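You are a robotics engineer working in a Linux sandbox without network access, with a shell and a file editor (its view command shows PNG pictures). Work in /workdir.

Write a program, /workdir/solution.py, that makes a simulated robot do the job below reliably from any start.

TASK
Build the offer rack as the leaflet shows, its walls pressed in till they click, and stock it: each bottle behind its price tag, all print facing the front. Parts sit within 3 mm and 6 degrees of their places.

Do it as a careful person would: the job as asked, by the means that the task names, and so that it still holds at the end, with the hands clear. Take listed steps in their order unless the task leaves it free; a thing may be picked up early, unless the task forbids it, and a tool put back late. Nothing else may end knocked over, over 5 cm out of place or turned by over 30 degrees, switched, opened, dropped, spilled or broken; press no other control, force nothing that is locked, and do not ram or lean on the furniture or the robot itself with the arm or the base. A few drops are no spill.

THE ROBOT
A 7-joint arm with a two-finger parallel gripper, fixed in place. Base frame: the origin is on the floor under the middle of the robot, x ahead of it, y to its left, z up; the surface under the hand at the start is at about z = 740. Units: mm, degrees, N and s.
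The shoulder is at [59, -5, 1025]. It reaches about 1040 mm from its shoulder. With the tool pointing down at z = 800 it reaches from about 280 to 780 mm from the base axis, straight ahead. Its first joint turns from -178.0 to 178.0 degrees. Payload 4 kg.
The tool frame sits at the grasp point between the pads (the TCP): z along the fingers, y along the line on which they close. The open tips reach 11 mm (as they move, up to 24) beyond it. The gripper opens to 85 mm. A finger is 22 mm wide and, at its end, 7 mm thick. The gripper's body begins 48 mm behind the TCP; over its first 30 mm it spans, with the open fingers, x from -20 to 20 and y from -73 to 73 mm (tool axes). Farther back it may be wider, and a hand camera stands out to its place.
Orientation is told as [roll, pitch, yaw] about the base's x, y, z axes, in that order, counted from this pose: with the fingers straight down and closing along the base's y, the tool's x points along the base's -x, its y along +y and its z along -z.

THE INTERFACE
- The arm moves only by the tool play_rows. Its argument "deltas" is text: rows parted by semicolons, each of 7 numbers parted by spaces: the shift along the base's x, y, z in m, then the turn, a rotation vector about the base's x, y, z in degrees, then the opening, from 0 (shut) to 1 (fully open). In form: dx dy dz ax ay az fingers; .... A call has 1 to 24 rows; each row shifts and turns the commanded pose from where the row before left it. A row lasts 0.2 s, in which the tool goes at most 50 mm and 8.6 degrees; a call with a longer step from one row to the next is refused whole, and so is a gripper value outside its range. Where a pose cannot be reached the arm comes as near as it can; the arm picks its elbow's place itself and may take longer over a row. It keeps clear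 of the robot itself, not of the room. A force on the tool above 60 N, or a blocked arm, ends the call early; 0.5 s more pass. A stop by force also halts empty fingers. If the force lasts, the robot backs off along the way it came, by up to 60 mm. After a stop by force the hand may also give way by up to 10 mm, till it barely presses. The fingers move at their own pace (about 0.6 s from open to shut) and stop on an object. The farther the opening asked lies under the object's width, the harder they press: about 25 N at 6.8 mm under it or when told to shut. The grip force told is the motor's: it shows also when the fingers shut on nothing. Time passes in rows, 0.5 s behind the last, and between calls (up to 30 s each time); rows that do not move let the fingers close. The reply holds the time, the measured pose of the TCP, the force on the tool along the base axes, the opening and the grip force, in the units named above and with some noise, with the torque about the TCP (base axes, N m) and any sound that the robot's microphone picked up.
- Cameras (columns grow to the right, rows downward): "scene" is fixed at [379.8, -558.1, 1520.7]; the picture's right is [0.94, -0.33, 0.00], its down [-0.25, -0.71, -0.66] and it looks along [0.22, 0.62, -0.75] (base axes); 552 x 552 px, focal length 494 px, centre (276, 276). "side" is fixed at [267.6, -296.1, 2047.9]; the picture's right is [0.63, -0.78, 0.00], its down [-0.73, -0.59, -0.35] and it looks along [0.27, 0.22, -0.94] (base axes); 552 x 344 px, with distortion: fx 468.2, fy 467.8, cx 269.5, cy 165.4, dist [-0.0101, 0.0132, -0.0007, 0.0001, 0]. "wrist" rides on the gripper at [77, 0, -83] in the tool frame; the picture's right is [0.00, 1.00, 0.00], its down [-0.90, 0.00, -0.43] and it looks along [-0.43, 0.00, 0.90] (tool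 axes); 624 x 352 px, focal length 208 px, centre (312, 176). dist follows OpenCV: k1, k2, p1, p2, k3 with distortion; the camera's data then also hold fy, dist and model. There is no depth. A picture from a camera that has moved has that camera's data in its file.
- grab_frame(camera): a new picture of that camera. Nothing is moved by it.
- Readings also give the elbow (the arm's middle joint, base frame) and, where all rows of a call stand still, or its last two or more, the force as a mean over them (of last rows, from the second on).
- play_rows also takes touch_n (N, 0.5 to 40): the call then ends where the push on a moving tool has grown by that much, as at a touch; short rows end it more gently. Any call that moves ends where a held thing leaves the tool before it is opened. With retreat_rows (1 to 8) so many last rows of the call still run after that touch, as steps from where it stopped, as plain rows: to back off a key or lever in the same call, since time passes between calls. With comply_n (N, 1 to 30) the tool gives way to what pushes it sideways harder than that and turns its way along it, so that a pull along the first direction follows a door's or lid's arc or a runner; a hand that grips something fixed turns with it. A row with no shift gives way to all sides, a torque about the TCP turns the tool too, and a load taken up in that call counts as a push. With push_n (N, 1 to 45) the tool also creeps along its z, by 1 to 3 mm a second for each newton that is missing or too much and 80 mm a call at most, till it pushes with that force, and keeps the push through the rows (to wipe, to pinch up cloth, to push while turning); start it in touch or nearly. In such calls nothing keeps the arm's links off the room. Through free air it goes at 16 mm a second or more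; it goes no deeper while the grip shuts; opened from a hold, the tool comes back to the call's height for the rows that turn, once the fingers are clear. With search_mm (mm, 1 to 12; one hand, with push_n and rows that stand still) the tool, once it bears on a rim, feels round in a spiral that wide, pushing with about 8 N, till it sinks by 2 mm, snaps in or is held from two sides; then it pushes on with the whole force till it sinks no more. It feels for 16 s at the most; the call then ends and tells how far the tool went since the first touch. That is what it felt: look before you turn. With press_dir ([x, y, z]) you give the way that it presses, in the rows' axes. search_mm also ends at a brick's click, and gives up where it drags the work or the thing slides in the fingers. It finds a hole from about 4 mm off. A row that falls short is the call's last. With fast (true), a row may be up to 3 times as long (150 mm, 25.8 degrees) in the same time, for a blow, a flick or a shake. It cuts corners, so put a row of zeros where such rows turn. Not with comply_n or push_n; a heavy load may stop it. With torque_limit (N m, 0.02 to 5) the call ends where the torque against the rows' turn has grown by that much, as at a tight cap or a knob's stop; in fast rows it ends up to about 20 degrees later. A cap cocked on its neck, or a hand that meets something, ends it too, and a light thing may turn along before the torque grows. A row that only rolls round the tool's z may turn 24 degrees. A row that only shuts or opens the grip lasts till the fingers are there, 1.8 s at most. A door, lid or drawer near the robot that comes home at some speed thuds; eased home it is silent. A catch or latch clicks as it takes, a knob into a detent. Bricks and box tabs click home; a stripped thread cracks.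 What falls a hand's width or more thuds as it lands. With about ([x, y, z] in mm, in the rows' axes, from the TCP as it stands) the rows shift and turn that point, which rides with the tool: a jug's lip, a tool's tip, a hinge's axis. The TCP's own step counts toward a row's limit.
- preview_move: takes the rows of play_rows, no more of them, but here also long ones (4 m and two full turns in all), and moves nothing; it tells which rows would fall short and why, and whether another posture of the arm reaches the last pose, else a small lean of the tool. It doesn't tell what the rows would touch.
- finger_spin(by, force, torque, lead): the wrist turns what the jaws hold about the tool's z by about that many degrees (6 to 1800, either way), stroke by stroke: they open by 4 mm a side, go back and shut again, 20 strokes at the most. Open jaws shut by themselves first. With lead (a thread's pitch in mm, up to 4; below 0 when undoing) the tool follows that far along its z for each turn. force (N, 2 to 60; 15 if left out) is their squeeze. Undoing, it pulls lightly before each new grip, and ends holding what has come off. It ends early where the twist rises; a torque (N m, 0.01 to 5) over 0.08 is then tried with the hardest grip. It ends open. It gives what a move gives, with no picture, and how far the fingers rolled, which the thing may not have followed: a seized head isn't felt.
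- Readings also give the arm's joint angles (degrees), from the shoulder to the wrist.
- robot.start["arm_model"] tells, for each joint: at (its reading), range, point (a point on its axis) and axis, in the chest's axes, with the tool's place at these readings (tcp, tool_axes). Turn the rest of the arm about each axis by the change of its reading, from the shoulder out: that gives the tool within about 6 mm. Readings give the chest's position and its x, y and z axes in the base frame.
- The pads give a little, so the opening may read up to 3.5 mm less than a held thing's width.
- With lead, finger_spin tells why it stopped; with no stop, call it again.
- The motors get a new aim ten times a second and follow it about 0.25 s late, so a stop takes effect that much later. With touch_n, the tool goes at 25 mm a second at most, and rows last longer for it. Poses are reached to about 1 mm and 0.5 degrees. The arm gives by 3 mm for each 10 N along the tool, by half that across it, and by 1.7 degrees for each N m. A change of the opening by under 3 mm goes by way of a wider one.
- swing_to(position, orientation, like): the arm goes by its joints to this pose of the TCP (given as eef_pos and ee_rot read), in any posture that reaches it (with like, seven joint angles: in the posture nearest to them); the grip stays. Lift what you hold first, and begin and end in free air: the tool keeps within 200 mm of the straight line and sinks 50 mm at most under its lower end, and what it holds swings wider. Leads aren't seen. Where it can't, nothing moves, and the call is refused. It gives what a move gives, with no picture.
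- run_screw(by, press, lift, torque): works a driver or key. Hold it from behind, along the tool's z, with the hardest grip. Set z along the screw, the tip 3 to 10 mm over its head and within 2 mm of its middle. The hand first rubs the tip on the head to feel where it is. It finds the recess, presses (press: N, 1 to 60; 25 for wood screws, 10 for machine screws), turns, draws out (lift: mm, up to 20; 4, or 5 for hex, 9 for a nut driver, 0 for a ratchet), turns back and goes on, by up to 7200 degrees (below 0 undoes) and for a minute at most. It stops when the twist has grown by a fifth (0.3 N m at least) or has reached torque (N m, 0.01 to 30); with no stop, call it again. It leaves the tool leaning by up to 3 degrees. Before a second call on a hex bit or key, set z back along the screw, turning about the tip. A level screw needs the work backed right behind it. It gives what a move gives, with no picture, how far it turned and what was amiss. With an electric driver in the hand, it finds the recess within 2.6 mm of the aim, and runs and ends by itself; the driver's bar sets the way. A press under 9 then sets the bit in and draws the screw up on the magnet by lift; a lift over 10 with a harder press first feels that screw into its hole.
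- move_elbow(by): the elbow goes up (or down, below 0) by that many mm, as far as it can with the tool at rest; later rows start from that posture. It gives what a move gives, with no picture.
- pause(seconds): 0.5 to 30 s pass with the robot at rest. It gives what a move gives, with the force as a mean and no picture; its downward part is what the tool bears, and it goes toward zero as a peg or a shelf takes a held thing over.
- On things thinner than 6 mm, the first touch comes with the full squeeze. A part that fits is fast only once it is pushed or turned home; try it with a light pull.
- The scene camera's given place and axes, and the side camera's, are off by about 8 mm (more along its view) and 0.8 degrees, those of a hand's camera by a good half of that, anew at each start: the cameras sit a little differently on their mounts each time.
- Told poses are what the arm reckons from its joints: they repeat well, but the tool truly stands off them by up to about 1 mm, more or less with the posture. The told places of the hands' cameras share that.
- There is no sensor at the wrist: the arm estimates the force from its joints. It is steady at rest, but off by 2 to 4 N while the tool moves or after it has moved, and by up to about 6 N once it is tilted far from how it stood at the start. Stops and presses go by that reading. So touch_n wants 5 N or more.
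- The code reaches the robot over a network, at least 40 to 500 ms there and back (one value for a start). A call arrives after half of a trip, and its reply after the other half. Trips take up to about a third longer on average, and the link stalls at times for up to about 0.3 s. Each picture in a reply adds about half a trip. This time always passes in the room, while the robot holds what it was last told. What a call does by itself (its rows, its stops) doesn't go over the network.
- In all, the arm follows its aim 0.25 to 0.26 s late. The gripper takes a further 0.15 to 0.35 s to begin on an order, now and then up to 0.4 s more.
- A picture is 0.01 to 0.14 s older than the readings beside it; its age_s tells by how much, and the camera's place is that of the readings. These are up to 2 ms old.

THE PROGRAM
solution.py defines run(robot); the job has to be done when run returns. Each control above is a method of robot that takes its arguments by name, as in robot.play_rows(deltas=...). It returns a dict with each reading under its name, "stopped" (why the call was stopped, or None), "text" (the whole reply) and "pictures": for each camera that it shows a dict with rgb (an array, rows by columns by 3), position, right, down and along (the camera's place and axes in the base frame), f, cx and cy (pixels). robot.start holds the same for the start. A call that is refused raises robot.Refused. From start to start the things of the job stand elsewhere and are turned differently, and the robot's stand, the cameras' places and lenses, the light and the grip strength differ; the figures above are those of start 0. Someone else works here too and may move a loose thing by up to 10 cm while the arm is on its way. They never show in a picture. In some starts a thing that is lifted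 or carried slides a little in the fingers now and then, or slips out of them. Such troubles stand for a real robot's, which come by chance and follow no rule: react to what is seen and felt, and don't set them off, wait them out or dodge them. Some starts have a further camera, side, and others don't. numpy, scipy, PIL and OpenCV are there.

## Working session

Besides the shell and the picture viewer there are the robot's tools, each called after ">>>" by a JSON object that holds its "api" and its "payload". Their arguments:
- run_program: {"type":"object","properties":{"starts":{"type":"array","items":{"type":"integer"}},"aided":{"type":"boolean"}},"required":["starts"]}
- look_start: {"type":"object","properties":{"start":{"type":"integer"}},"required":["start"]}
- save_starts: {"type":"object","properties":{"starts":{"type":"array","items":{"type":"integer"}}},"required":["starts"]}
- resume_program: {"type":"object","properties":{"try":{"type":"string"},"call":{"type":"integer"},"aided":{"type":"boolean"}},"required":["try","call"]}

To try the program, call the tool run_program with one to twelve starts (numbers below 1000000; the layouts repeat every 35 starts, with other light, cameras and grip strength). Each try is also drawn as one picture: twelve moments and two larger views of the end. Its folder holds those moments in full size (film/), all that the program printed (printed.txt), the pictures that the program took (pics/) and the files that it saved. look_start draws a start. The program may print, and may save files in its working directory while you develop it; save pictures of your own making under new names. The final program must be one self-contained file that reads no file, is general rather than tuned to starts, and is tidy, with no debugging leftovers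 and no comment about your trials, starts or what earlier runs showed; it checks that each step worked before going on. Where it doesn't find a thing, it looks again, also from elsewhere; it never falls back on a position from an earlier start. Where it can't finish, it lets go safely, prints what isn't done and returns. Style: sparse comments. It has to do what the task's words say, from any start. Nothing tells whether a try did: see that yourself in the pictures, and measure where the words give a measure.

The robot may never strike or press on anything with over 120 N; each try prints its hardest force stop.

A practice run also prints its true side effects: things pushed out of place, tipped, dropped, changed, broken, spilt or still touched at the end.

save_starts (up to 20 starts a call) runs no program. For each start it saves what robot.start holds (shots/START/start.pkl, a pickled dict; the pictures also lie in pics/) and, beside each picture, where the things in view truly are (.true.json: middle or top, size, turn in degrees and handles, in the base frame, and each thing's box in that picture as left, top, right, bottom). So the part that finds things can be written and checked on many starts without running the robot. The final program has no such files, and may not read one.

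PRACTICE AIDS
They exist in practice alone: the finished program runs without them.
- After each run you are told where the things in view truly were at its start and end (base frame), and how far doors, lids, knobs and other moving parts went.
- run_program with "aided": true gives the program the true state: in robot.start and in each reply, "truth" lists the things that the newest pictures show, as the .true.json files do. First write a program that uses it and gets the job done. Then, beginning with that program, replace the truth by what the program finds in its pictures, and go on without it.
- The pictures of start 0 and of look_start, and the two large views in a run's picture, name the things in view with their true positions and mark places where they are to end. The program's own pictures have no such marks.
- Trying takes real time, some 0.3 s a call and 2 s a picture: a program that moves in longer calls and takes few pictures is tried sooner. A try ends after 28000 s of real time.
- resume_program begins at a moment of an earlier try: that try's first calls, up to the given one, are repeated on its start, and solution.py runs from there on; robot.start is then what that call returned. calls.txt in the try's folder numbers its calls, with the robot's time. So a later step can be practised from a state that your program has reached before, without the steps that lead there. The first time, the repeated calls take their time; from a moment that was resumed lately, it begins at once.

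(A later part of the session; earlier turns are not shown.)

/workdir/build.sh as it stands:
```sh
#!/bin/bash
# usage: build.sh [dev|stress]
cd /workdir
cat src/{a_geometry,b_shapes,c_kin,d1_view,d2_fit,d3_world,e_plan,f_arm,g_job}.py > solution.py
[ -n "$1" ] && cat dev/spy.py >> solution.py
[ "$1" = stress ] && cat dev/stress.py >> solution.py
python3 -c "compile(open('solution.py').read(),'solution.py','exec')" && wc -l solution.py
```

```bash
cd /workdir; cat src/d1_view.py src/d2_fit.py
```

```text
# ---------------------------------------------------------------- pictures

# Each paint's shades: share, then mean and spread of log red/green, blue/green and brightness against wood.
PALETTE = (
    (WOOD, 1.0, (0.00, 0.00, 0.00), (0.03, 0.035, 0.12)),
    (WOOD, 0.1, (0.01, -0.01, -0.35), (0.035, 0.045, 0.22)),
    (FLOOR, 1.0, (0.29, -0.37, -1.20), (0.07, 0.13, 0.28)),
    (WHITE, 0.7, (-0.19, 0.25, 0.42), (0.035, 0.045, 0.22)),
    (WHITE, 0.1, (-0.19, 0.24, -0.13), (0.04, 0.05, 0.31)),
    (WHITE, 0.2, (-0.13, 0.17, -0.03), (0.04, 0.04, 0.23)),
    (RED, 0.5, (0.33, 0.13, -0.36), (0.17, 0.07, 0.24)),
    (RED, 0.3, (0.33, -0.04, -0.92), (0.10, 0.11, 0.24)),
    (RED, 0.3, (0.85, 0.06, -0.85), (0.22, 0.13, 0.32)),
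    (RED, 0.2, (0.06, 0.235, -1.00), (0.07, 0.035, 0.28)),
    (BLUE, 0.8, (-0.39, 0.33, -0.01), (0.05, 0.05, 0.28)),
    (BLUE, 0.2, (-0.30, 0.26, -0.18), (0.05, 0.05, 0.28)),
    (DARK, 0.8, (-0.19, 0.28, -0.74), (0.04, 0.05, 0.25)),
    (DARK, 0.3, (-0.10, 0.16, -0.90), (0.04, 0.06, 0.32)),
    (DARK, 0.2, (-0.16, 0.22, -1.60), (0.07, 0.08, 0.35)),
    (PURPLE, 0.5, (0.12, 0.60, -0.79), (0.06, 0.16, 0.24)),
    (PURPLE, 0.3, (-0.02, 0.52, -0.24), (0.06, 0.14, 0.30)),
    (PURPLE, 0.3, (0.10, 0.91, -0.16), (0.06, 0.12, 0.16)),
    (PURPLE, 0.1, (-0.14, 0.54, -0.90), (0.05, 0.08, 0.25)),
    (YELLOW, 0.3, (-0.08, -0.47, -0.24), (0.05, 0.23, 0.24)),
    (YELLOW, 0.8, (0.00, -0.95, -0.70), (0.06, 0.33, 0.24)),
)
# Further shades for level faces that are seen from straight above, and how narrow their glare is.
GLARING = (((WOOD, 2.0, (-0.05, 0.08, 0.06), (0.04, 0.05, 0.15)), 1.0),
           ((DARK, 2.0, (-0.13, 0.17, -0.12), (0.04, 0.05, 0.17)), 0.3))


def log_colour(rgb):
    red, green, blue = np.log(cv2.GaussianBlur(rgb.astype(np.float32), (0, 0), 0.7) + 10).transpose(2, 0, 1)
    return np.dstack([red - green, blue - green, (red + green + blue) / 3])


def wood_colour(colour, usable, tint):
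    """The colour that the table's wood has, or would have, at each pixel."""
    small = colour[::8, ::8]
    lit = usable * np.clip((small[..., 2] - 3.7) / 0.5, 0, 1)
    around = wood = usual = np.r_[tint, 4.8]
    for _ in range(4):
        weight = lit * np.exp(-(((small - around)[..., :2] / (0.04, 0.05)) ** 2).sum(2) / 2)
        wood = (np.tensordot(weight, small, 2) + 20 * usual) / (weight.sum() + 20)
        near = cv2.GaussianBlur(np.dstack([small * weight[..., None], weight]), (0, 0), 4)
        around = (near[..., :3] + 0.03 * wood) / (near[..., 3:] + 0.03)
    return cv2.resize(around.astype(np.float32), colour.shape[1::-1])


def paint_odds(colour, glare):
    """How likely each pixel is to show each paint."""
    odds = np.zeros((OTHER + 1, *glare.shape), np.float32)
    odds[OTHER] = 0.3
    channels = np.ascontiguousarray(colour.transpose(2, 0, 1))
    for (paint, share, mean, spread), narrow in (*product(PALETTE, [0]), *GLARING):
        off = sum(((channel - m) / s) ** 2 for channel, m, s in zip(channels, mean, spread))
        density = np.exp(-np.minimum(off, 60) / 2) * np.float32(share / np.prod(spread))
        odds[paint] += density * glare ** narrow if narrow else density
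    return odds / odds.sum(0)


class View:
    """One picture of the wrist camera."""

    def __init__(self, picture, tool, gap, tint, mount):
        self.rgb, self.tool, self.gap = np.asarray(picture["rgb"])[..., :3], tool, gap
        u, _, vt = np.linalg.svd(np.array([picture["right"], picture["down"], picture["along"]]).T)
        self.told = Pose(np.array(picture["position"], float), u @ vt)
        self.focal, self.centre = picture["f"], np.array([picture["cx"], picture["cy"]]) - 0.5
        self.size = np.array(self.rgb.shape[1::-1])
        grid = np.mgrid[0.5:self.size[1]:2, 0.5:self.size[0]:2][::-1].transpose(1, 2, 0)
        self.rays = np.dstack([(grid - self.centre) / self.focal, np.ones(grid.shape[:2])])
        self.remount(mount)
        colour, rays = log_colour(self.rgb), unit(self.rays @ self.told.R.T)
        glare = np.exp(-(rays[..., :2] ** 2).sum(2) / 0.04)
        usable = (self.open[::2, ::2] * (rays[..., 2] < -0.2) * (1 - glare) ** 2)[::4, ::4]
        if tint is None:
            ground = (self.told.p + rays * (TABLE - self.told.p[2]) / np.minimum(rays[..., 2:], -0.1))[::4, ::4]
            middle = np.hypot(*(ground[..., :2] - (520, 120)).transpose(2, 0, 1)) < 230
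            tint = np.median(colour[::8, ::8][middle & (usable > 0.5)], 0)[:2]
        self.tint = tint
        self.odds = paint_odds(colour - wood_colour(colour, usable, tint), cv2.resize(glare, self.size))
        self.channels = self.rgb.astype(np.float32)

    def remount(self, mount):
        """Take this as the camera's true pose against its told one (None: not yet known)."""
        self.camera = self.told @ (mount or HERE)
        self.layers = {}
        slack = 1.0 if mount else 4.0
        hand = np.zeros(self.rgb.shape[:2], np.uint8)
        for (low, high), side in product(hand_boxes(self.gap)[:5], (1, -1)):
            corners = np.array(list(product(*zip(low - slack, high + slack)))) * (1, side, 1)
            pixels, _ = self.project(self.tool.apply(corners))
            cv2.fillConvexPoly(hand, cv2.convexHull(pixels.round().astype(np.int32)), 1)
        self.open = np.pad(hand[1:-1, 1:-1] == 0, 1)

    def project(self, points, camera=None):
        seen = (camera or self.camera).local(points)
        return seen[..., :2] / np.maximum(seen[..., 2:], 5) * self.focal + self.centre, seen[..., 2]

    def index(self, pixels, depth):
        """Row and column of each pixel, and whether it is in the picture and clear of the hand."""
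        column, row = (np.clip(pixels[..., k] + 0.5, 0, self.size[k] - 1).astype(int) for k in (0, 1))
        return row, column, self.open[row, column] & (depth > 20)

    def sample(self, image, pixels):
        where = pixels.reshape(len(pixels), -1, 2).astype(np.float32)
        values = cv2.remap(image, where, None, cv2.INTER_LINEAR, borderMode=cv2.BORDER_REPLICATE)
        return values.reshape(pixels.shape[:-1] + image.shape[2:])

    def layer(self, shape, pose):
        """The window that a thing covers, with its depth and paint there, at half size."""
        if (shape, pose) not in self.layers:
            pixels, ahead = self.project(pose.apply(shape.corners))
            low, high = (np.clip(corner / 2, 0, self.size // 2).astype(int) for corner in (pixels.min(0), pixels.max(0) + 2))
            window = slice(low[1], high[1] * (ahead.max() > 0)), slice(low[0], high[0])
            eye = pose.inverse() @ self.camera
            rays = self.rays[window].reshape(-1, 3) @ eye.R.T
            depth = np.min([solid.hit(eye.p, rays) for solid in shape.solids], 0)
            paint = shape.paint(eye.p + np.minimum(depth, 1e4)[:, None] * rays)
            size = self.rays[window].shape[:2]
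            self.layers[shape, pose] = window, depth.reshape(size), paint.reshape(size)
        return self.layers[shape, pose]

    def render(self, things):
        """Depth, paint and index of the nearest thing at each pixel, at half size."""
        depth = np.full(self.rays.shape[:2], np.inf, np.float32)
        paint, owner = np.full((2, *depth.shape), -1, np.int8)
        for k, thing in enumerate(things):
            window, own_depth, own_paint = self.layer(thing.shape, thing.pose)
            nearer = own_depth < depth[window]
            depth[window][nearer], paint[window][nearer], owner[window][nearer] = own_depth[nearer], own_paint[nearer], k
        return depth, paint, owner


# ---------------------------------------------------------------- fitting shapes to pictures

SHIFT_AND_TURN = np.array([1, 1, 1, 1.5, 1.5, 1.5])
RANDOM = np.random.default_rng(0)


class Backdrop:
    """A view together with what the known things already account for in it."""

    def __init__(self, view, known):
        self.view = view
        self.depth, self.paint, _ = view.render(known)

    @cached_property
    def sight(self):
        """How deep the view is clear at each pixel."""
        depth = cv2.resize(self.depth, self.view.size, interpolation=cv2.INTER_NEAREST)
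        return (depth * np.where(self.view.open, 1, -1)).ravel() + 3

    @cached_property
    def known(self):
        """For each paint, the pixels at and around known things of that paint."""
        wide = [cv2.dilate(np.uint8(self.paint == paint), np.ones((3, 3))) for paint in range(OTHER + 1)]
        return np.repeat(np.repeat(np.array(wide, bool), 2, 1), 2, 2)

    @cached_property
    def gain(self):
        """What each pixel says for a new thing of each paint."""
        return np.minimum(self.view.odds - 0.35 * self.telling, np.float32(1) - self.known * np.float32(0.95)).ravel()

    @cached_property
    def telling(self):
        """For each paint, how far each pixel can speak against it: shade between things and glare on grey do not."""
        odds, behind = self.view.odds, np.repeat(np.repeat(self.paint, 2, 0), 2, 1)
        telling = np.repeat(1 - odds[DARK:DARK + 1] * (behind > WOOD), len(odds), 0)
        telling[WHITE], telling[DARK] = 1 - odds[DARK], 1 - odds[WHITE] * (behind == WOOD)
        return telling

    def weigh(self, patches, p, R):
        """For each pose and patch: the area in sight, as large as it looks, and the pixel's number."""
        view, (points, areas, _) = self.view, patches
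        lens = np.r_[np.c_[view.focal * np.eye(2), view.centre + 0.5], [UP]] @ view.camera.R.T
        to_picture = np.concatenate([lens @ R, ((p - view.camera.p) @ lens.T)[..., None]], 2).astype(np.float32)
        column, row, depth = to_picture.transpose(1, 0, 2) @ np.c_[points, np.ones(len(points))].T.astype(np.float32)
        eye = np.einsum("pi,pij->pj", view.camera.p - p, R)
        distance = np.linalg.norm(eye - points.mean(0), axis=1)[:, None]
        eye = np.c_[eye, -np.ones(len(p))] / distance * (distance.mean() / distance) ** 2
        facing = eye.astype(np.float32) @ np.c_[areas, dot(areas, points)].T.astype(np.float32)
        depth = np.maximum(depth, 0.1)
        column, row = (np.clip(a / depth, 0, size - 1).astype(np.int32) for a, size in zip((column, row), view.size.tolist()))
        pixel = row * int(view.size[0]) + column
        return np.maximum(facing, 0) * (self.sight.take(pixel) > depth), pixel

    def score(self, patches, p, R):
        """The area that shows the right paint, less that which shows another."""
        area, pixel = self.weigh(patches, p, R)
        return np.einsum("ps,ps->p", area, self.gain.take(pixel + (patches[2] * len(self.sight)).astype(np.int32)))

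    def tally(self, thing):
        """The thing's area in sight against another paint, and how much of that shows its own, and bare wood."""
        patches, view = thing.shape.patches, self.view
        area, pixel = (a[0] for a in self.weigh(patches, thing.pose.p[None], thing.pose.R[None]))
        row, column = np.divmod(pixel, view.size[0])
        own = patches[2], row, column
        return np.array([self.telling[own], view.odds[own], view.odds[WOOD, row, column]]) @ (area * ~self.known[own])


class Grain:
    """Scores poses by how their outline runs along crisp edges of a view, which shade lacks and glare spares."""

    def __init__(self, backdrop, shape):
        self.backdrop, self.edges = backdrop, RANDOM.permutation(shape.edges, 1)
        image = np.log(cv2.GaussianBlur(backdrop.view.channels, (0, 0), 0.9) + 10)
        grain = ((cv2.Sobel(image, -1, 1, 0) + 1j * cv2.Sobel(image, -1, 0, 1)) ** 2).mean(2)
        known = cv2.morphologyEx(np.uint8(backdrop.paint + 1), cv2.MORPH_GRADIENT, np.ones((3, 3))) > 0
        grain *= backdrop.view.open * ~np.repeat(np.repeat(known, 2, 0), 2, 1) / (abs(grain) + 0.1)
        self.grain = gaussian_filter(grain, 2.5).ravel()

    def score(self, patches, p, R):
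        view, (points, along, a, b) = self.backdrop.view, self.edges[:, :len(patches[0])]
        (pixels, depth), (further, _) = (view.project(x @ R.swapaxes(1, 2) + p[:, None]) for x in (points, points + along))
        eye = np.einsum("pi,pij->pj", view.camera.p - p, R)
        row, column, _ = view.index(pixels, depth)
        pixel, tangent = row * view.size[0] + column, (further - pixels) @ (1, -1j) * depth / view.focal
        rim = ((eye @ a.T - dot(a, points)) * (eye @ b.T - dot(b, points)) < 0) & (self.backdrop.sight[pixel] > depth)
        agreement = -(self.grain[pixel] * tangent ** 2).real / np.maximum(abs(tangent), 0.2)
        return 75 * len(patches[0]) * (agreement * rim).mean(1)


def search(patches, backdrops, poses, freedom, spreads, middle, axes=np.eye(3)):
    """Improve on the best of the poses by ever smaller random steps about their point `middle`."""
    p, R = poses.p.reshape(-1, 3), poses.R.reshape(-1, 3, 3)
    for k, spread in enumerate((*spreads, 0)):
        share = 70 if len(p) > 400 else 200 if spread else len(patches[0])
        few = [part[:share] for part in patches]
        scores = sum(backdrop.score(few, p, R) for backdrop in backdrops) * len(patches[0]) / len(few[0])
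        order = np.argsort(-scores)
        if not spread:
            return scores[order[0]], Pose(p[order[0]], R[order[0]])
        kept = order[:max(3, 16 >> k)]
        pick = np.resize(kept, 200 if freedom.all() else 110)
        steps = RANDOM.normal(size=(len(pick), 6)) * spread * freedom * SHIFT_AND_TURN @ np.kron(np.eye(2), axes.T)
        steps[:len(kept)] = 0
        turned = Rotation.from_rotvec(steps[:, 3:], degrees=True).as_matrix() @ R[pick]
        p, R = p[pick] + steps[:, :3] + (R[pick] - turned) @ middle, turned


class Outline:
    """The edges of a thing that a view can show, with their pixels and outward normals."""

    def __init__(self, backdrop, thing):
        view, shape, pose = backdrop.view, thing.shape, thing.pose
        points, along, a, b = shape.edges
        eye = pose.inverse() @ view.camera
        to_eye = unit(eye.p - points)
        face_a, face_b = dot(a, to_eye), dot(b, to_eye)
        rim = face_a * face_b < 0
        crease = (np.minimum(face_a, face_b) > 0.12) & (abs(dot(a, b) - 0.85) > 0.149) & shape.creases_show
        pixels, depth = view.project(pose.apply(points))
        tangent = view.project(pose.apply(points + along))[0] - pixels
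        normal = unit(tangent)[:, ::-1] * (1, -1)
        outward = view.project(pose.apply(points + unit(a + b)))[0] - pixels
        normal *= np.where(dot(normal, outward) < 0, -1, 1)[:, None]
        keep = (rim | crease) & (abs(dot(along, to_eye)) < 0.96)
        for offset in (-3, 3):
            row, column, clear = view.index(pixels + offset * normal, depth)
            keep &= clear & (backdrop.depth[row // 2, column // 2] > depth - 5)
        paint = shape.paint(points - 0.3 * np.where((face_a > face_b)[:, None], b, a))
        keep &= ~rim | (backdrop.paint[row // 2, column // 2] != paint)
        k = np.flatnonzero(keep)
        rays = np.c_[(pixels[k] + 1.5 * normal[k] * rim[k, None] - view.centre) / view.focal, np.ones(len(k))] @ eye.R.T
        own = np.min([solid.hit(eye.p, rays) for solid in shape.solids], 0)
        k = k[np.where(rim[k], np.isinf(own), own > depth[k] - 2)]
        self.view, self.points, self.rim, self.paint = view, pose.apply(points[k]), rim[k], paint[k]
        self.pixels, self.depth, self.normal = pixels[k], depth[k], normal[k]
        self.backdrop, self.behind = backdrop, backdrop.paint[row[k] // 2, column[k] // 2]
        self.length = np.minimum(np.linalg.norm(tangent[k], axis=1) * shape.edge_step / 3, 1)

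    def leak(self):
        """Just outside the outline: how far each pixel is from what should lie behind the thing."""
        row, column, _ = self.view.index(self.pixels + 3 * self.normal, self.depth)
        odds, k = self.view.odds[:, row, column], np.arange(len(row))
        expected = self.backdrop.known[:, row, column]
        expected[WOOD] = True
        expected[DARK] |= (self.behind > WOOD) & (self.paint != DARK)
        return np.where(self.behind < 0, odds[self.paint, k], 1 - (odds * expected).sum(0))[self.rim]

    def own_paint(self, offsets):
        where = self.pixels[:, None] + offsets[:, None] * self.normal[:, None]
        row, column, _ = self.view.index(where, self.depth[:, None])
        return self.view.odds[self.paint[:, None], row, column]

    def match(self, reach):
        """How far outward each edge lies in the picture, and how sure that is."""
        offsets = np.arange(-reach - 2, reach + 2.1, 0.5)
        line = self.pixels[:, None] + offsets[:, None] * self.normal[:, None]
        aside = self.normal[:, None, ::-1] * (1, -1)
        profile = sum(self.view.sample(self.view.channels, line + k * aside) for k in (-1, 0, 1)) / 3
        slope = np.linalg.norm(gaussian_filter1d(profile, 1.3, axis=1, order=1), axis=2)
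        strength = slope / (slope + 0.05 * profile.mean((1, 2))[:, None] + 1)
        drop = np.clip(self.own_paint(offsets - 1.5) - self.own_paint(offsets + 2), 0, 1)
        strength *= np.where(self.rim[:, None], 0.15 + 0.85 * drop, 0.8 * (reach < 3.5))
        peak = (slope > np.roll(slope, 1, 1)) & (slope >= np.roll(slope, -1, 1)) & (abs(offsets) <= reach)
        strength *= peak
        k = np.arange(len(slope))
        best = np.argmax(strength * np.exp(-(offsets / reach) ** 2 * 0.7), 1).clip(1, len(offsets) - 2)
        before, at, after = (slope[k, best + i] for i in (-1, 0, 1))
        fine = np.clip(0.25 * (before - after) / (before - 2 * at + after - 1e-6), -0.3, 0.3)
        return offsets[best] + fine, strength[k, best] ** 2 * self.length

    def leverage(self, pivot):
        """Pixels outward for each mm of shift and each degree of turn about the pivot."""
        view = self.view
        inward = -dot(self.normal, self.pixels - view.centre)
        shift = np.c_[self.normal * view.focal, inward] / self.depth[:, None] @ view.camera.R.T
        return np.c_[shift, np.radians(np.cross(self.points - pivot, shift))]


def solve(jacobian, offsets, weights, spread, scale, so_far=0):
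    """A robust least-squares step; the whole way from the start is weighed by its spread."""
    jacobian, drawn = jacobian * spread, so_far / np.where(spread > 0, spread, 1)
    step = np.zeros(len(spread))
    for width in (2 * scale, scale, scale):
        trust = weights / (1 + ((offsets - jacobian @ step) / width) ** 2) / max(scale, 0.7) ** 2
        normal = jacobian.T @ (jacobian * trust[:, None]) + np.eye(len(spread))
        step = np.linalg.solve(normal, jacobian.T @ (trust * offsets) - drawn)
    return step * spread


def about(pivot, step):
    """The motion of a step that turns about the pivot."""
    return Pose(pivot, np.eye(3)).stepped(step) @ Pose(-pivot, np.eye(3))


def refine(views, group, others, spread, reaches=(4, 2.5, 2), axes=np.eye(3), pivot=None):
    """Move the things of a group as one till their edges meet those in the views."""
    pivot = group[0].middle if pivot is None else pivot
    frame, so_far = np.kron(np.eye(2), axes), np.zeros(6)
    for reach in reaches:
        outlines = [Outline(Backdrop(view, [other for other in (*others, *group) if other is not thing]), thing)
                    for view, thing in product(views, group)]
        outlines = [outline for outline in outlines if len(outline.points)]
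        if not outlines:
            break
        offsets, weights = np.hstack([outline.match(reach) for outline in outlines])
        jacobian = np.vstack([outline.leverage(pivot) for outline in outlines]) @ frame
        step = solve(jacobian, offsets, weights, spread, reach / 4, so_far)
        so_far += step
        for thing in group:
            thing.pose = about(pivot, frame @ step) @ thing.pose
    return so_far


def quality(backdrops, thing):
    """Near 1 where the thing's paint fills its outline and ends there, in more than one view."""
    area, right, _ = sum(backdrop.tally(thing) for backdrop in backdrops)
    leak = np.concatenate([Outline(backdrop, thing).leak() for backdrop in backdrops])
    return right / (area + 0.03 * thing.shape.area) - 0.8 * (leak.sum() + 2) / (len(leak) + 4)


def closeness(backdrops, thing):
    """How closely the thing's outline runs along edges in the views: about a half if it is right."""
    outlines = [Outline(backdrop, thing) for backdrop in backdrops]
    met = 0
    for outline in outlines:
        if len(outline.points):
            offsets, weights = outline.match(2)
            met += np.sqrt(weights * outline.length) @ np.exp(-(offsets / 1.3) ** 2)
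    return met / (sum(outline.length.sum() for outline in outlines) + 2)


def pocket_contrast(backdrops, plinth):
    """How closely the plinth's darker patches agree with its pockets."""
    top = sheet((-71, -81, PLINTH_TOP), (142, 0, 0), (0, 162, 0), 2.5)
    pocket, total = PLINTH.over_pocket(top), 0
    for backdrop in backdrops:
        view = backdrop.view
        pixels, depth = view.project(plinth.pose.apply(top))
        row, column, clear = view.index(pixels, depth)
        clear &= view.odds[[WHITE, DARK]][:, row, column].sum(0) > 0.5
        if min(clear[pocket].mean(), clear[~pocket].mean()) > 0.3:
            total -= clear.mean() * np.corrcoef(view.channels[row, column, 1][clear], pocket[clear])[0, 1]
    return total


def read_label(backdrops, bottle, favour):
    """By what angle the bottle's label is turned from its pose, and how well it fits then. Small turns get the favour."""
    angles, heights = np.arange(-179, 180, 2.0), np.arange(17.5, 54, 1.5)[:, None]
    outward = rot(2, angles - 90)[:, :, 0]
    points = bottle.pose.apply(Bottle.radius * outward + heights[..., None] * UP)
    model = sum(light * np.clip((b - a) / 4 + 0.5 - abs(angles - (a + b) / 2) / 2, 0, 1) * (low <= heights) * (heights <= high)
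                for a, b, low, high, light in bottle.shape.blocks)
    model = gaussian_filter1d(model, 1.2, axis=1, mode="wrap")
    turned = np.array([np.roll(model, k, 1).ravel() for k in range(-90, 90)])
    agree, model_spread, seen_spread = np.zeros(180), np.full(180, 0.5), 0.05
    for backdrop in backdrops:
        view = backdrop.view
        pixels, depth = view.project(points)
        row, column, clear = view.index(pixels, depth)
        nearest = cv2.erode(backdrop.depth, np.ones((3, 3)))[row // 2, column // 2]
        facing = dot(outward @ bottle.pose.R.T, unit(view.camera.p - points))
        weight = (clear * (nearest > depth - 3) * np.maximum(facing - 0.15, 0) * np.minimum(200 / depth, 1.3) ** 2).ravel()
        if weight.sum() > 10:
            red, green, blue = view.sample(view.channels, pixels).reshape(-1, 3).T + 5
            pale = np.minimum(green / np.maximum(red, blue), 1)
            pale -= pale @ weight / weight.sum()
            agree += turned @ (weight * pale)
            model_spread += turned ** 2 @ weight - (turned @ weight) ** 2 / weight.sum()
            seen_spread += pale ** 2 @ weight
    fit = agree / np.sqrt(model_spread * seen_spread)
    k = (fit + favour * (abs(np.arange(-180, 180, 2)) < 22)).argmax()
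    before, at, after = fit.take([k - 1, k, k + 1], mode="wrap")
    return 2 * (k - 90) + np.clip((before - after) / (before - 2 * at + after - 1e-9), -1, 1), at
```

```bash
cd /workdir && ./build.sh && wc -l solution.py && head -30 solution.py && md5sum solution.py
```

```text
2507 solution.py
2507 solution.py
"""Build and stock the offer rack, guided by the wrist camera. Units: mm, degrees, N."""
from collections import Counter, defaultdict
from dataclasses import dataclass, replace
from functools import cached_property, lru_cache, partial, reduce
from heapq import heappop, heappush
from itertools import count, islice, pairwise, product
from operator import attrgetter, itemgetter

import cv2
import numpy as np
from scipy.ndimage import gaussian_filter, gaussian_filter1d, maximum_filter1d
from scipy.spatial import ConvexHull, cKDTree
from scipy.spatial.transform import Rotation

TABLE = 740.0
UP = np.array([0.0, 0.0, 1.0])
TOOL_DOWN = np.diag([-1.0, 1.0, -1.0])
COST, FIRST = attrgetter("cost"), itemgetter(0)


def wrap(angle, period=360):
    return (angle + period / 2) % period - period / 2


def rot(axis, angle):
    c, s = np.cos(np.radians(angle)), np.sin(np.radians(angle))
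    i, j = (axis + 1) % 3, (axis + 2) % 3
    m = np.zeros(np.shape(angle) + (3, 3))
    m[..., axis, axis] = 1
    m[..., i, i] = m[..., j, j] = c
cf000890e0b6befa2a54b1e7d693bda1  solution.py
```

>>> {"api": "run_program", "payload": {"starts": [400,401,402,403,404,405,406,407,408,409,410,411], "aided": false}}

```text
start 400: the program ran to its end; ended at 1526 s after 664 calls; force stops 0; side effects: none; picture: runs/031_start400/film.png
truly, at the start (base frame, mm): rack plinth middle [586.0, 305.0, 751.0], turned 10.0 degrees; brown price tag middle [484.0, -20.0, 758.0], turned -115.0 degrees; small iron bottle middle [574.0, 122.0, 782.0], turned -51.0 degrees; small iron bottle middle [725.0, -10.0, 782.0], turned 4.0 degrees; purple price tag middle [510.0, 109.0, 758.0], turned -70.0 degrees; small lutein bottle middle [579.0, 38.0, 782.0], turned 41.0 degrees; small lutein bottle middle [668.0, 144.0, 782.0], turned -2.0 degrees; grey divider middle [591.0, 450.0, 768.0], turned -106.0 degrees; grey divider middle [578.0, 499.0, 768.0], turned -93.0 degrees; grey divider middle [558.0, 600.0, 768.0], turned -116.0 degrees; blue front fence middle [751.0, 184.0, 762.0], turned 117.0 degrees; red header board middle [824.0, 429.0, 834.0], turned -100.0 degrees
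truly, at the end (base frame, mm): rack plinth middle [584.0, 306.0, 751.0], turned 9.0 degrees; brown price tag middle [565.0, 233.0, 770.0], turned 9.0 degrees; small iron bottle middle [549.0, 336.0, 805.0], turned 9.0 degrees; small iron bottle middle [557.0, 282.0, 805.0], turned 8.0 degrees; purple price tag middle [624.0, 242.0, 770.0], turned 8.0 degrees; small lutein bottle middle [607.0, 345.0, 805.0], turned 8.0 degrees; small lutein bottle middle [615.0, 291.0, 805.0], turned 9.0 degrees; grey divider middle [524.0, 304.0, 780.0], turned 9.0 degrees; grey divider middle [584.0, 314.0, 781.0], turned 9.0 degrees; grey divider middle [641.0, 322.0, 780.0], turned 9.0 degrees; blue front fence middle [591.0, 259.0, 774.0], turned 9.0 degrees; red header board middle [574.0, 368.0, 846.0], turned 9.0 degrees
the iron bottle slipped out of the fingers
the iron bottle slipped out of the fingers
the iron bottle slipped out of the fingers
The rack is built and stocked.

start 401: the program ran to its end; ended at 980 s after 434 calls; force stops 0; side effects: none; picture: runs/031_start401/film.png
truly, at the start (base frame, mm): rack plinth middle [739.0, 227.0, 751.0], turned -101.0 degrees; brown price tag middle [496.0, -73.0, 758.0], turned -64.0 degrees; small iron bottle middle [581.0, 26.0, 782.0], turned 89.0 degrees; small iron bottle middle [770.0, -97.0, 782.0], turned -134.0 degrees; purple price tag middle [451.0, 95.0, 758.0], turned 101.0 degrees; small lutein bottle middle [653.0, -116.0, 782.0], turned -87.0 degrees; small lutein bottle middle [739.0, 16.0, 782.0], turned -112.0 degrees; grey divider middle [502.0, 334.0, 768.0], turned -87.0 degrees; grey divider middle [572.0, 379.0, 768.0], turned -88.0 degrees; grey divider middle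 [482.0, 480.0, 768.0], turned -114.0 degrees; blue front fence middle [537.0, 149.0, 762.0], turned -92.0 degrees; red header board middle [705.0, 431.0, 834.0], turned -71.0 degrees; short post middle [584.0, -290.0, 784.0], turned -90.0 degrees; brass bearing middle [494.0, -290.0, 745.0], turned 90.0 degrees; long post middle [669.0, -290.0, 809.0], turned -90.0 degrees; orange turntable middle [529.0, -425.0, 759.0], turned -90.0 degrees
truly, at the end (base frame, mm): rack plinth middle [739.0, 227.0, 751.0], turned -101.0 degrees; brown price tag middle [676.0, 269.0, 770.0], turned -101.0 degrees; small iron bottle middle [725.0, 261.0, 805.0], turned -100.0 degrees; small iron bottle middle [780.0, 251.0, 805.0], turned -99.0 degrees; purple price tag middle [665.0, 211.0, 770.0], turned -101.0 degrees; small lutein bottle middle [715.0, 203.0, 805.0], turned -101.0 degrees; small lutein bottle middle [767.0, 193.0, 805.0], turned -100.0 degrees; grey divider middle [735.0, 168.0, 780.0], turned 80.0 degrees; grey divider middle [757.0, 284.0, 780.0], turned 79.0 degrees; grey divider middle [746.0, 226.0, 780.0], turned 79.0 degrees; blue front fence middle [692.0, 236.0, 774.0], turned -101.0 degrees; red header board middle [801.0, 215.0, 846.0], turned -101.0 degrees
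The rack is built and stocked.

start 402: the program ran to its end; ended at 1102 s after 406 calls; force stops 0; side effects: none; picture: runs/031_start402/film.png
truly, at the start (base frame, mm): rack plinth middle [406.0, 161.0, 751.0], turned 105.0 degrees; brown price tag middle [322.0, -113.0, 758.0], turned 46.0 degrees; small iron bottle middle [404.0, 11.0, 782.0], turned 40.0 degrees; small iron bottle middle [652.0, -37.0, 782.0], turned -149.0 degrees; purple price tag middle [335.0, 17.0, 758.0], turned -76.0 degrees; small lutein bottle middle [525.0, -90.0, 782.0], turned -136.0 degrees; small lutein bottle middle [566.0, 103.0, 782.0], turned -98.0 degrees; grey divider middle [368.0, 360.0, 768.0], turned -87.0 degrees; grey divider middle [403.0, 307.0, 768.0], turned -94.0 degrees; grey divider middle [441.0, 487.0, 768.0], turned -75.0 degrees; blue front fence middle [544.0, 387.0, 762.0], turned -91.0 degrees; red header board middle [627.0, 288.0, 834.0], turned -57.0 degrees
truly, at the end (base frame, mm): rack plinth middle [405.0, 161.0, 751.0], turned 105.0 degrees; brown price tag middle [479.0, 150.0, 770.0], turned 105.0 degrees; small iron bottle middle [380.0, 123.0, 805.0], turned 107.0 degrees; small iron bottle middle [432.0, 137.0, 805.0], turned 104.0 degrees; purple price tag middle [464.0, 207.0, 770.0], turned 105.0 degrees; small lutein bottle middle [364.0, 179.0, 805.0], turned 104.0 degrees; small lutein bottle middle [415.0, 193.0, 805.0], turned 107.0 degrees; grey divider middle [382.0, 216.0, 780.0], turned -75.0 degrees; grey divider middle [413.0, 102.0, 780.0], turned -75.0 degrees; grey divider middle [398.0, 159.0, 780.0], turned -75.0 degrees; blue front fence middle [451.0, 173.0, 774.0], turned -75.0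 degrees; red header board middle [344.0, 144.0, 846.0], turned 105.0 degrees
The rack is built and stocked.

start 403: the program ran to its end; ended at 929 s after 414 calls; force stops 0; side effects: none; picture: runs/031_start403/film.png
truly, at the start (base frame, mm): rack plinth middle [642.0, 239.0, 751.0], turned -122.0 degrees; brown price tag middle [490.0, 14.0, 758.0], turned -81.0 degrees; small iron bottle middle [606.0, 66.0, 782.0], turned -69.0 degrees; small iron bottle middle [690.0, -23.0, 782.0], turned -127.0 degrees; purple price tag middle [459.0, 184.0, 758.0], turned 133.0 degrees; small lutein bottle middle [608.0, -73.0, 782.0], turned -104.0 degrees; small lutein bottle middle [686.0, 82.0, 782.0], turned -82.0 degrees; grey divider middle [561.0, 389.0, 768.0], turned -82.0 degrees; grey divider middle [583.0, 462.0, 768.0], turned -72.0 degrees; grey divider middle [638.0, 569.0, 768.0], turned -97.0 degrees; blue front fence middle [438.0, 452.0, 762.0], turned 78.0 degrees; red header board middle [696.0, 454.0, 834.0], turned -62.0 degrees; leaflet middle [911.0, 288.0, 873.0], turned -93.0 degrees
truly, at the end (base frame, mm): rack plinth middle [642.0, 239.0, 751.0], turned -122.0 degrees; brown price tag middle [600.0, 301.0, 770.0], turned -122.0 degrees; small iron bottle middle [641.0, 274.0, 805.0], turned -122.0 degrees; small iron bottle middle [688.0, 247.0, 805.0], turned -122.0 degrees; purple price tag middle [568.0, 250.0, 770.0], turned -122.0 degrees; small lutein bottle middle [657.0, 196.0, 805.0], turned -121.0 degrees; small lutein bottle middle [610.0, 225.0, 805.0], turned -122.0 degrees; grey divider middle [649.0, 235.0, 780.0], turned -122.0 degrees; grey divider middle [680.0, 285.0, 780.0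], turned -122.0 degrees; grey divider middle [618.0, 185.0, 780.0], turned -122.0 degrees; blue front fence middle [602.0, 264.0, 774.0], turned 58.0 degrees; red header board middle [696.0, 206.0, 846.0], turned -122.0 degrees
The rack is built and stocked.

start 404: the program ran to its end; ended at 1094 s after 427 calls; force stops 0; side effects: none; picture: runs/031_start404/film.png
truly, at the start (base frame, mm): rack plinth middle [712.0, 218.0, 751.0], turned -168.0 degrees; brown price tag middle [494.0, -18.0, 758.0], turned -106.0 degrees; small iron bottle middle [473.0, 150.0, 782.0], turned 66.0 degrees; small iron bottle middle [688.0, -76.0, 782.0], turned 14.0 degrees; purple price tag middle [496.0, 71.0, 758.0], turned -44.0 degrees; small lutein bottle middle [599.0, 48.0, 782.0], turned -123.0 degrees; small lutein bottle middle [707.0, 53.0, 782.0], turned -93.0 degrees; grey divider middle [502.0, 257.0, 768.0], turned -79.0 degrees; grey divider middle [621.0, 357.0, 768.0], turned -94.0 degrees; grey divider middle [498.0, 496.0, 768.0], turned -64.0 degrees; blue front fence middle [683.0, 497.0, 762.0], turned 87.0 degrees; red header board middle [771.0, 459.0, 834.0], turned -123.0 degrees; short post middle [584.0, -240.0, 784.0], turned -90.0 degrees; brass bearing middle [494.0, -240.0, 745.0], turned 90.0 degrees; long post middle [669.0, -240.0, 809.0], turned -90.0 degrees
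truly, at the end (base frame, mm): rack plinth middle [670.0, 205.0, 751.0], turned -168.0 degrees; brown price tag middle [685.0, 278.0, 770.0], turned -168.0 degrees; small iron bottle middle [706.0, 176.0, 805.0], turned -167.0 degrees; small iron bottle middle [695.0, 229.0, 805.0], turned -170.0 degrees; purple price tag middle [627.0, 266.0, 770.0], turned -168.0 degrees; small lutein bottle middle [638.0, 218.0, 805.0], turned -168.0 degrees; small lutein bottle middle [648.0, 165.0, 805.0], turned -168.0 degrees; grey divider middle [671.0, 197.0, 780.0], turned 12.0 degrees; grey divider middle [613.0, 185.0, 780.0], turned -168.0 degrees; grey divider middle [729.0, 210.0, 780.0], turned -168.0 degrees; blue front fence middle [660.0, 252.0, 774.0], turned 12.0 degrees; red header board middle [682.0, 143.0, 846.0], turned -168.0 degrees
The rack is built and stocked.

start 405: the program ran to its end; ended at 1142 s after 479 calls; force stops 0; side effects: none; picture: runs/031_start405/film.png
truly, at the start (base frame, mm): rack plinth middle [663.0, 322.0, 751.0], turned -83.0 degrees; brown price tag middle [500.0, 91.0, 758.0], turned -100.0 degrees; small iron bottle middle [560.0, 123.0, 782.0], turned -36.0 degrees; small iron bottle middle [770.0, 87.0, 782.0], turned 158.0 degrees; purple price tag middle [410.0, 149.0, 758.0], turned -110.0 degrees; small lutein bottle middle [659.0, 15.0, 782.0], turned 138.0 degrees; small lutein bottle middle [741.0, 172.0, 782.0], turned -79.0 degrees; grey divider middle [503.0, 438.0, 768.0], turned -64.0 degrees; grey divider middle [484.0, 517.0, 768.0], turned -80.0 degrees; grey divider middle [550.0, 573.0, 768.0], turned -100.0 degrees; blue front fence middle [399.0, 596.0, 762.0],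 turned 82.0 degrees; red header board middle [694.0, 534.0, 834.0], turned -119.0 degrees
truly, at the end (base frame, mm): rack plinth middle [663.0, 322.0, 751.0], turned -83.0 degrees; brown price tag middle [591.0, 344.0, 770.0], turned -83.0 degrees; small iron bottle middle [695.0, 355.0, 805.0], turned -82.0 degrees; small iron bottle middle [640.0, 348.0, 805.0], turned -82.0 degrees; purple price tag middle [598.0, 285.0, 770.0], turned -83.0 degrees; small lutein bottle middle [701.0, 296.0, 805.0], turned -84.0 degrees; small lutein bottle middle [648.0, 291.0, 805.0], turned -83.0 degrees; grey divider middle [671.0, 323.0, 780.0], turned -83.0 degrees; grey divider middle [664.0, 382.0, 780.0], turned -83.0 degrees; grey divider middle [678.0, 264.0, 780.0], turned -83.0 degrees; blue front fence middle [616.0, 317.0, 774.0], turned -83.0 degrees; red header board middle [726.0, 329.0, 846.0], turned -83.0 degrees; short post middle [534.0, -190.0, 784.0], turned -90.0 degrees
the lutein bottle slipped out of the fingers
The rack is built and stocked.

start 406: the program ran to its end; ended at 1231 s after 495 calls; force stops 0; side effects: none; picture: runs/031_start406/film.png
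truly, at the start (base frame, mm): rack plinth middle [497.0, 224.0, 751.0], turned -13.0 degrees; brown price tag middle [462.0, -41.0, 758.0], turned -104.0 degrees; small iron bottle middle [663.0, 176.0, 782.0], turned -153.0 degrees; small iron bottle middle [748.0, 43.0, 782.0], turned 15.0 degrees; purple price tag middle [421.0, 25.0, 758.0], turned -88.0 degrees; small lutein bottle middle [536.0, 9.0, 782.0], turned -87.0 degrees; small lutein bottle middle [609.0, 77.0, 782.0], turned -90.0 degrees; grey divider middle [484.0, 405.0, 768.0], turned -81.0 degrees; grey divider middle [480.0, 357.0, 768.0], turned -94.0 degrees; grey divider middle [483.0, 471.0, 768.0], turned -113.0 degrees; blue front fence middle [656.0, 316.0, 762.0], turned 91.0 degrees; red header board middle [705.0, 367.0, 834.0], turned -97.0 degrees
truly, at the end (base frame, mm): rack plinth middle [497.0, 224.0, 751.0], turned -13.0 degrees; brown price tag middle [454.0, 163.0, 770.0], turned -13.0 degrees; small iron bottle middle [477.0, 265.0, 805.0], turned -12.0 degrees; small iron bottle middle [465.0, 212.0, 805.0], turned -13.0 degrees; purple price tag middle [511.0, 150.0, 770.0], turned -13.0 degrees; small lutein bottle middle [523.0, 199.0, 805.0], turned -12.0 degrees; small lutein bottle middle [534.0, 251.0, 805.0], turned -12.0 degrees; grey divider middle [442.0, 244.0, 780.0], turned 167.0 degrees; grey divider middle [557.0, 218.0, 780.0], turned 168.0 degrees; grey divider middle [499.0, 231.0, 780.0], turned -13.0 degrees; blue front fence middle [487.0, 177.0, 774.0], turned -13.0 degrees; red header board middle [511.0, 285.0, 846.0], turned -12.0 degrees
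the divider slipped out of the fingers
the iron bottle slipped out of the fingers
The rack is built and stocked.

start 407: the program ran to its end; ended at 889 s after 394 calls; force stops 0; side effects: none; picture: runs/031_start407/film.png
truly, at the start (base frame, mm): rack plinth middle [561.0, 197.0, 751.0], turned 177.0 degrees; brown price tag middle [411.0, -81.0, 758.0], turned -13.0 degrees; small iron bottle middle [479.0, 21.0, 782.0], turned -96.0 degrees; small iron bottle middle [607.0, -82.0, 782.0], turned -103.0 degrees; purple price tag middle [423.0, 148.0, 758.0], turned -116.0 degrees; small lutein bottle middle [522.0, -87.0, 782.0], turned -134.0 degrees; small lutein bottle middle [576.0, 8.0, 782.0], turned 38.0 degrees; grey divider middle [393.0, 281.0, 768.0], turned -114.0 degrees; grey divider middle [452.0, 402.0, 768.0], turned -99.0 degrees; grey divider middle [531.0, 519.0, 768.0], turned -100.0 degrees; blue front fence middle [602.0, 378.0, 762.0], turned 91.0 degrees; red header board middle [740.0, 390.0, 834.0], turned -95.0 degrees; short post middle [484.0, -290.0, 784.0], turned -90.0 degrees; long post middle [569.0, -290.0, 809.0], turned -90.0 degrees; brass bearing middle [394.0, -290.0, 745.0], turned 90.0 degrees; round offer sign middle [664.0, -290.0, 762.0], turned -90.0 degrees
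truly, at the end (base frame, mm): rack plinth middle [561.0, 197.0, 751.0], turned 177.0 degrees; brown price tag middle [595.0, 264.0, 770.0], turned 177.0 degrees; small iron bottle middle [592.0, 215.0, 805.0], turned 178.0 degrees; small iron bottle middle [589.0, 162.0, 805.0], turned 175.0 degrees; purple price tag middle [535.0, 268.0, 770.0], turned 177.0 degrees; small lutein bottle middle [534.0, 217.0, 805.0], turned 178.0 degrees; small lutein bottle middle [530.0, 164.0, 805.0], turned 178.0 degrees; grey divider middle [502.0, 193.0, 780.0], turned -3.0 degrees; grey divider middle [560.0, 189.0, 780.0], turned -3.0 degrees; grey divider middle [619.0, 186.0, 780.0], turned 177.0 degrees; blue front fence middle [564.0, 245.0, 774.0], turned 177.0 degrees; red header board middle [557.0, 134.0, 846.0], turned 177.0 degrees
The rack is built and stocked.

start 408: the program ran to its end; ended at 1607 s after 573 calls; force stops 0; side effects: none; picture: runs/031_start408/film.png
truly, at the start (base frame, mm): rack plinth middle [549.0, 171.0, 751.0], turned 87.0 degrees; brown price tag middle [293.0, -74.0, 758.0], turned -104.0 degrees; small iron bottle middle [422.0, -34.0, 782.0], turned 72.0 degrees; small iron bottle middle [536.0, -130.0, 782.0], turned -122.0 degrees; purple price tag middle [339.0, -70.0, 758.0], turned -89.0 degrees; small lutein bottle middle [416.0, -120.0, 782.0], turned -147.0 degrees; small lutein bottle middle [637.0, 24.0, 782.0], turned -113.0 degrees; grey divider middle [362.0, 283.0, 768.0], turned -108.0 degrees; grey divider middle [365.0, 365.0, 768.0], turned -82.0 degrees; grey divider middle [341.0, 421.0, 768.0], turned -98.0 degrees; blue front fence middle [500.0, 341.0, 762.0], turned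 -78.0 degrees; red header board middle [575.0, 351.0, 834.0], turned -107.0 degrees
truly, at the end (base frame, mm): rack plinth middle [548.0, 171.0, 751.0], turned 87.0 degrees; brown price tag middle [615.0, 137.0, 770.0], turned 87.0 degrees; small iron bottle middle [566.0, 140.0, 805.0], turned 89.0 degrees; small iron bottle middle [513.0, 142.0, 805.0], turned 86.0 degrees; purple price tag middle [619.0, 196.0, 770.0], turned 87.0 degrees; small lutein bottle middle [516.0, 202.0, 805.0], turned 87.0 degrees; small lutein bottle middle [569.0, 197.0, 805.0], turned 86.0 degrees; grey divider middle [544.0, 230.0, 780.0], turned 87.0 degrees; grey divider middle [538.0, 112.0, 780.0], turned -93.0 degrees; grey divider middle [541.0, 171.0, 780.0], turned 87.0 degrees; blue front fence middle [596.0, 168.0, 774.0], turned -93.0 degrees; red header board middle [485.0, 174.0, 846.0], turned 87.0 degrees; leaflet middle [803.0, 19.0, 873.0], turned -86.0 degrees
the header board slipped out of the fingers
the header board slipped out of the fingers
the iron bottle slipped out of the fingers
The rack is built and stocked.

start 409: the program ran to its end; ended at 1169 s after 534 calls; force stops 0; side effects: none; picture: runs/031_start409/film.png
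truly, at the start (base frame, mm): rack plinth middle [559.0, 349.0, 751.0], turned 21.0 degrees; brown price tag middle [479.0, 24.0, 758.0], turned -61.0 degrees; small iron bottle middle [516.0, 159.0, 782.0], turned -69.0 degrees; small iron bottle middle [765.0, 185.0, 782.0], turned -40.0 degrees; purple price tag middle [582.0, 185.0, 758.0], turned -84.0 degrees; small lutein bottle middle [560.0, 41.0, 782.0], turned -99.0 degrees; small lutein bottle middle [659.0, 141.0, 782.0], turned -100.0 degrees; grey divider middle [431.0, 484.0, 768.0], turned -93.0 degrees; grey divider middle [474.0, 527.0, 768.0], turned -91.0 degrees; grey divider middle [431.0, 582.0, 768.0], turned -92.0 degrees; blue front fence middle [738.0, 601.0, 762.0], turned 174.0 degrees; red header board middle [727.0, 500.0, 834.0], turned -70.0 degrees
truly, at the end (base frame, mm): rack plinth middle [558.0, 350.0, 751.0], turned 21.0 degrees; brown price tag middle [555.0, 275.0, 770.0], turned 21.0 degrees; small iron bottle middle [538.0, 321.0, 805.0], turned 22.0 degrees; small iron bottle middle [518.0, 370.0, 805.0], turned 22.0 degrees; purple price tag middle [610.0, 296.0, 770.0], turned 21.0 degrees; small lutein bottle middle [592.0, 342.0, 805.0], turned 21.0 degrees; small lutein bottle middle [573.0, 393.0, 805.0], turned 21.0 degrees; grey divider middle [500.0, 335.0, 780.0], turned 21.0 degrees; grey divider middle [610.0, 378.0, 780.0], turned 22.0 degrees; grey divider middle [555.0, 357.0, 780.0], turned 21.0 degrees; blue front fence middle [576.0, 305.0, 774.0], turned -159.0 degrees; red header board middle [535.0, 409.0, 846.0], turned 21.0 degrees; short post middle [534.0, -140.0, 784.0], turned -90.0 degrees; brass bearing middle [444.0, -140.0, 745.0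], turned 90.0 degrees; long post middle [619.0, -140.0, 809.0], turned -90.0 degrees
The rack is built and stocked.

start 410: the program ran to its end; ended at 1018 s after 421 calls; force stops 0; side effects: none; picture: runs/031_start410/film.png
truly, at the start (base frame, mm): rack plinth middle [561.0, 254.0, 751.0], turned -120.0 degrees; brown price tag middle [411.0, -21.0, 758.0], turned 53.0 degrees; small iron bottle middle [401.0, 180.0, 782.0], turned -176.0 degrees; small iron bottle middle [581.0, -23.0, 782.0], turned -142.0 degrees; purple price tag middle [372.0, 75.0, 758.0], turned -61.0 degrees; small lutein bottle middle [491.0, -30.0, 782.0], turned -119.0 degrees; small lutein bottle middle [593.0, 75.0, 782.0], turned -87.0 degrees; grey divider middle [489.0, 400.0, 768.0], turned -88.0 degrees; grey divider middle [414.0, 464.0, 768.0], turned -75.0 degrees; grey divider middle [413.0, 542.0, 768.0], turned -67.0 degrees; blue front fence middle [601.0, 544.0, 762.0], turned -84.0 degrees; red header board middle [664.0, 454.0, 834.0], turned -69.0 degrees; short post middle [484.0, -240.0, 784.0], turned -90.0 degrees; long post middle [569.0, -240.0, 809.0], turned -90.0 degrees; brass bearing middle [394.0, -240.0, 745.0], turned 90.0 degrees; round offer sign middle [664.0, -240.0, 762.0], turned -90.0 degrees
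truly, at the end (base frame, mm): rack plinth middle [561.0, 254.0, 751.0], turned -120.0 degrees; brown price tag middle [517.0, 315.0, 770.0], turned -120.0 degrees; small iron bottle middle [606.0, 263.0, 805.0], turned -119.0 degrees; small iron bottle middle [560.0, 290.0, 805.0], turned -119.0 degrees; purple price tag middle [487.0, 263.0, 770.0], turned -120.0 degrees; small lutein bottle middle [577.0, 211.0, 805.0], turned -121.0 degrees; small lutein bottle middle [529.0, 238.0, 805.0], turned -119.0 degrees; grey divider middle [568.0, 250.0, 780.0], turned 60.0 degrees; grey divider middle [598.0, 301.0, 780.0], turned 60.0 degrees; grey divider middle [538.0, 199.0, 780.0], turned -120.0 degrees; blue front fence middle [520.0, 278.0, 774.0], turned 60.0 degrees; red header board middle [616.0, 222.0, 846.0], turned -120.0 degrees
The rack is built and stocked.

start 411: the program ran to its end; ended at 835 s after 385 calls; force stops 0; side effects: none; picture: runs/031_start411/film.png
truly, at the start (base frame, mm): rack plinth middle [611.0, 314.0, 751.0], turned -72.0 degrees; brown price tag middle [354.0, -2.0, 758.0], turned -88.0 degrees; small iron bottle middle [455.0, 116.0, 782.0], turned -97.0 degrees; small iron bottle middle [687.0, 73.0, 782.0], turned -106.0 degrees; purple price tag middle [393.0, 139.0, 758.0], turned -59.0 degrees; small lutein bottle middle [526.0, 3.0, 782.0], turned -114.0 degrees; small lutein bottle middle [538.0, 113.0, 782.0], turned 29.0 degrees; grey divider middle [399.0, 405.0, 768.0], turned -76.0 degrees; grey divider middle [384.0, 509.0, 768.0], turned -76.0 degrees; grey divider middle [441.0, 605.0, 768.0], turned -57.0 degrees; blue front fence middle [418.0, 261.0, 762.0], turned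 113.0 degrees; red header board middle [600.0, 574.0, 834.0], turned -108.0 degrees; short post middle [484.0, -190.0, 784.0], turned -90.0 degrees; long post middle [569.0, -190.0, 809.0], turned -90.0 degrees; brass bearing middle [394.0, -190.0, 745.0], turned 90.0 degrees; round offer sign middle [664.0, -190.0, 762.0], turned -90.0 degrees
truly, at the end (base frame, mm): rack plinth middle [611.0, 314.0, 751.0], turned -72.0 degrees; brown price tag middle [536.0, 321.0, 770.0], turned -72.0 degrees; small iron bottle middle [583.0, 336.0, 805.0], turned -70.0 degrees; small iron bottle middle [634.0, 352.0, 805.0], turned -71.0 degrees; purple price tag middle [554.0, 265.0, 770.0], turned -72.0 degrees; small lutein bottle middle [602.0, 279.0, 805.0], turned -72.0 degrees; small lutein bottle middle [654.0, 296.0, 805.0], turned -72.0 degrees; grey divider middle [618.0, 317.0, 780.0], turned 108.0 degrees; grey divider middle [636.0, 260.0, 780.0], turned -72.0 degrees; grey divider middle [600.0, 373.0, 780.0], turned -72.0 degrees; blue front fence middle [565.0, 299.0, 774.0], turned 108.0 degrees; red header board middle [671.0, 334.0, 846.0], turned -72.0 degrees; short post middle [484.0, -190.0, 784.0], turned -90.0 degrees; long post middle [569.0, -190.0, 809.0], turned -90.0 degrees
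The rack is built and stocked.
```

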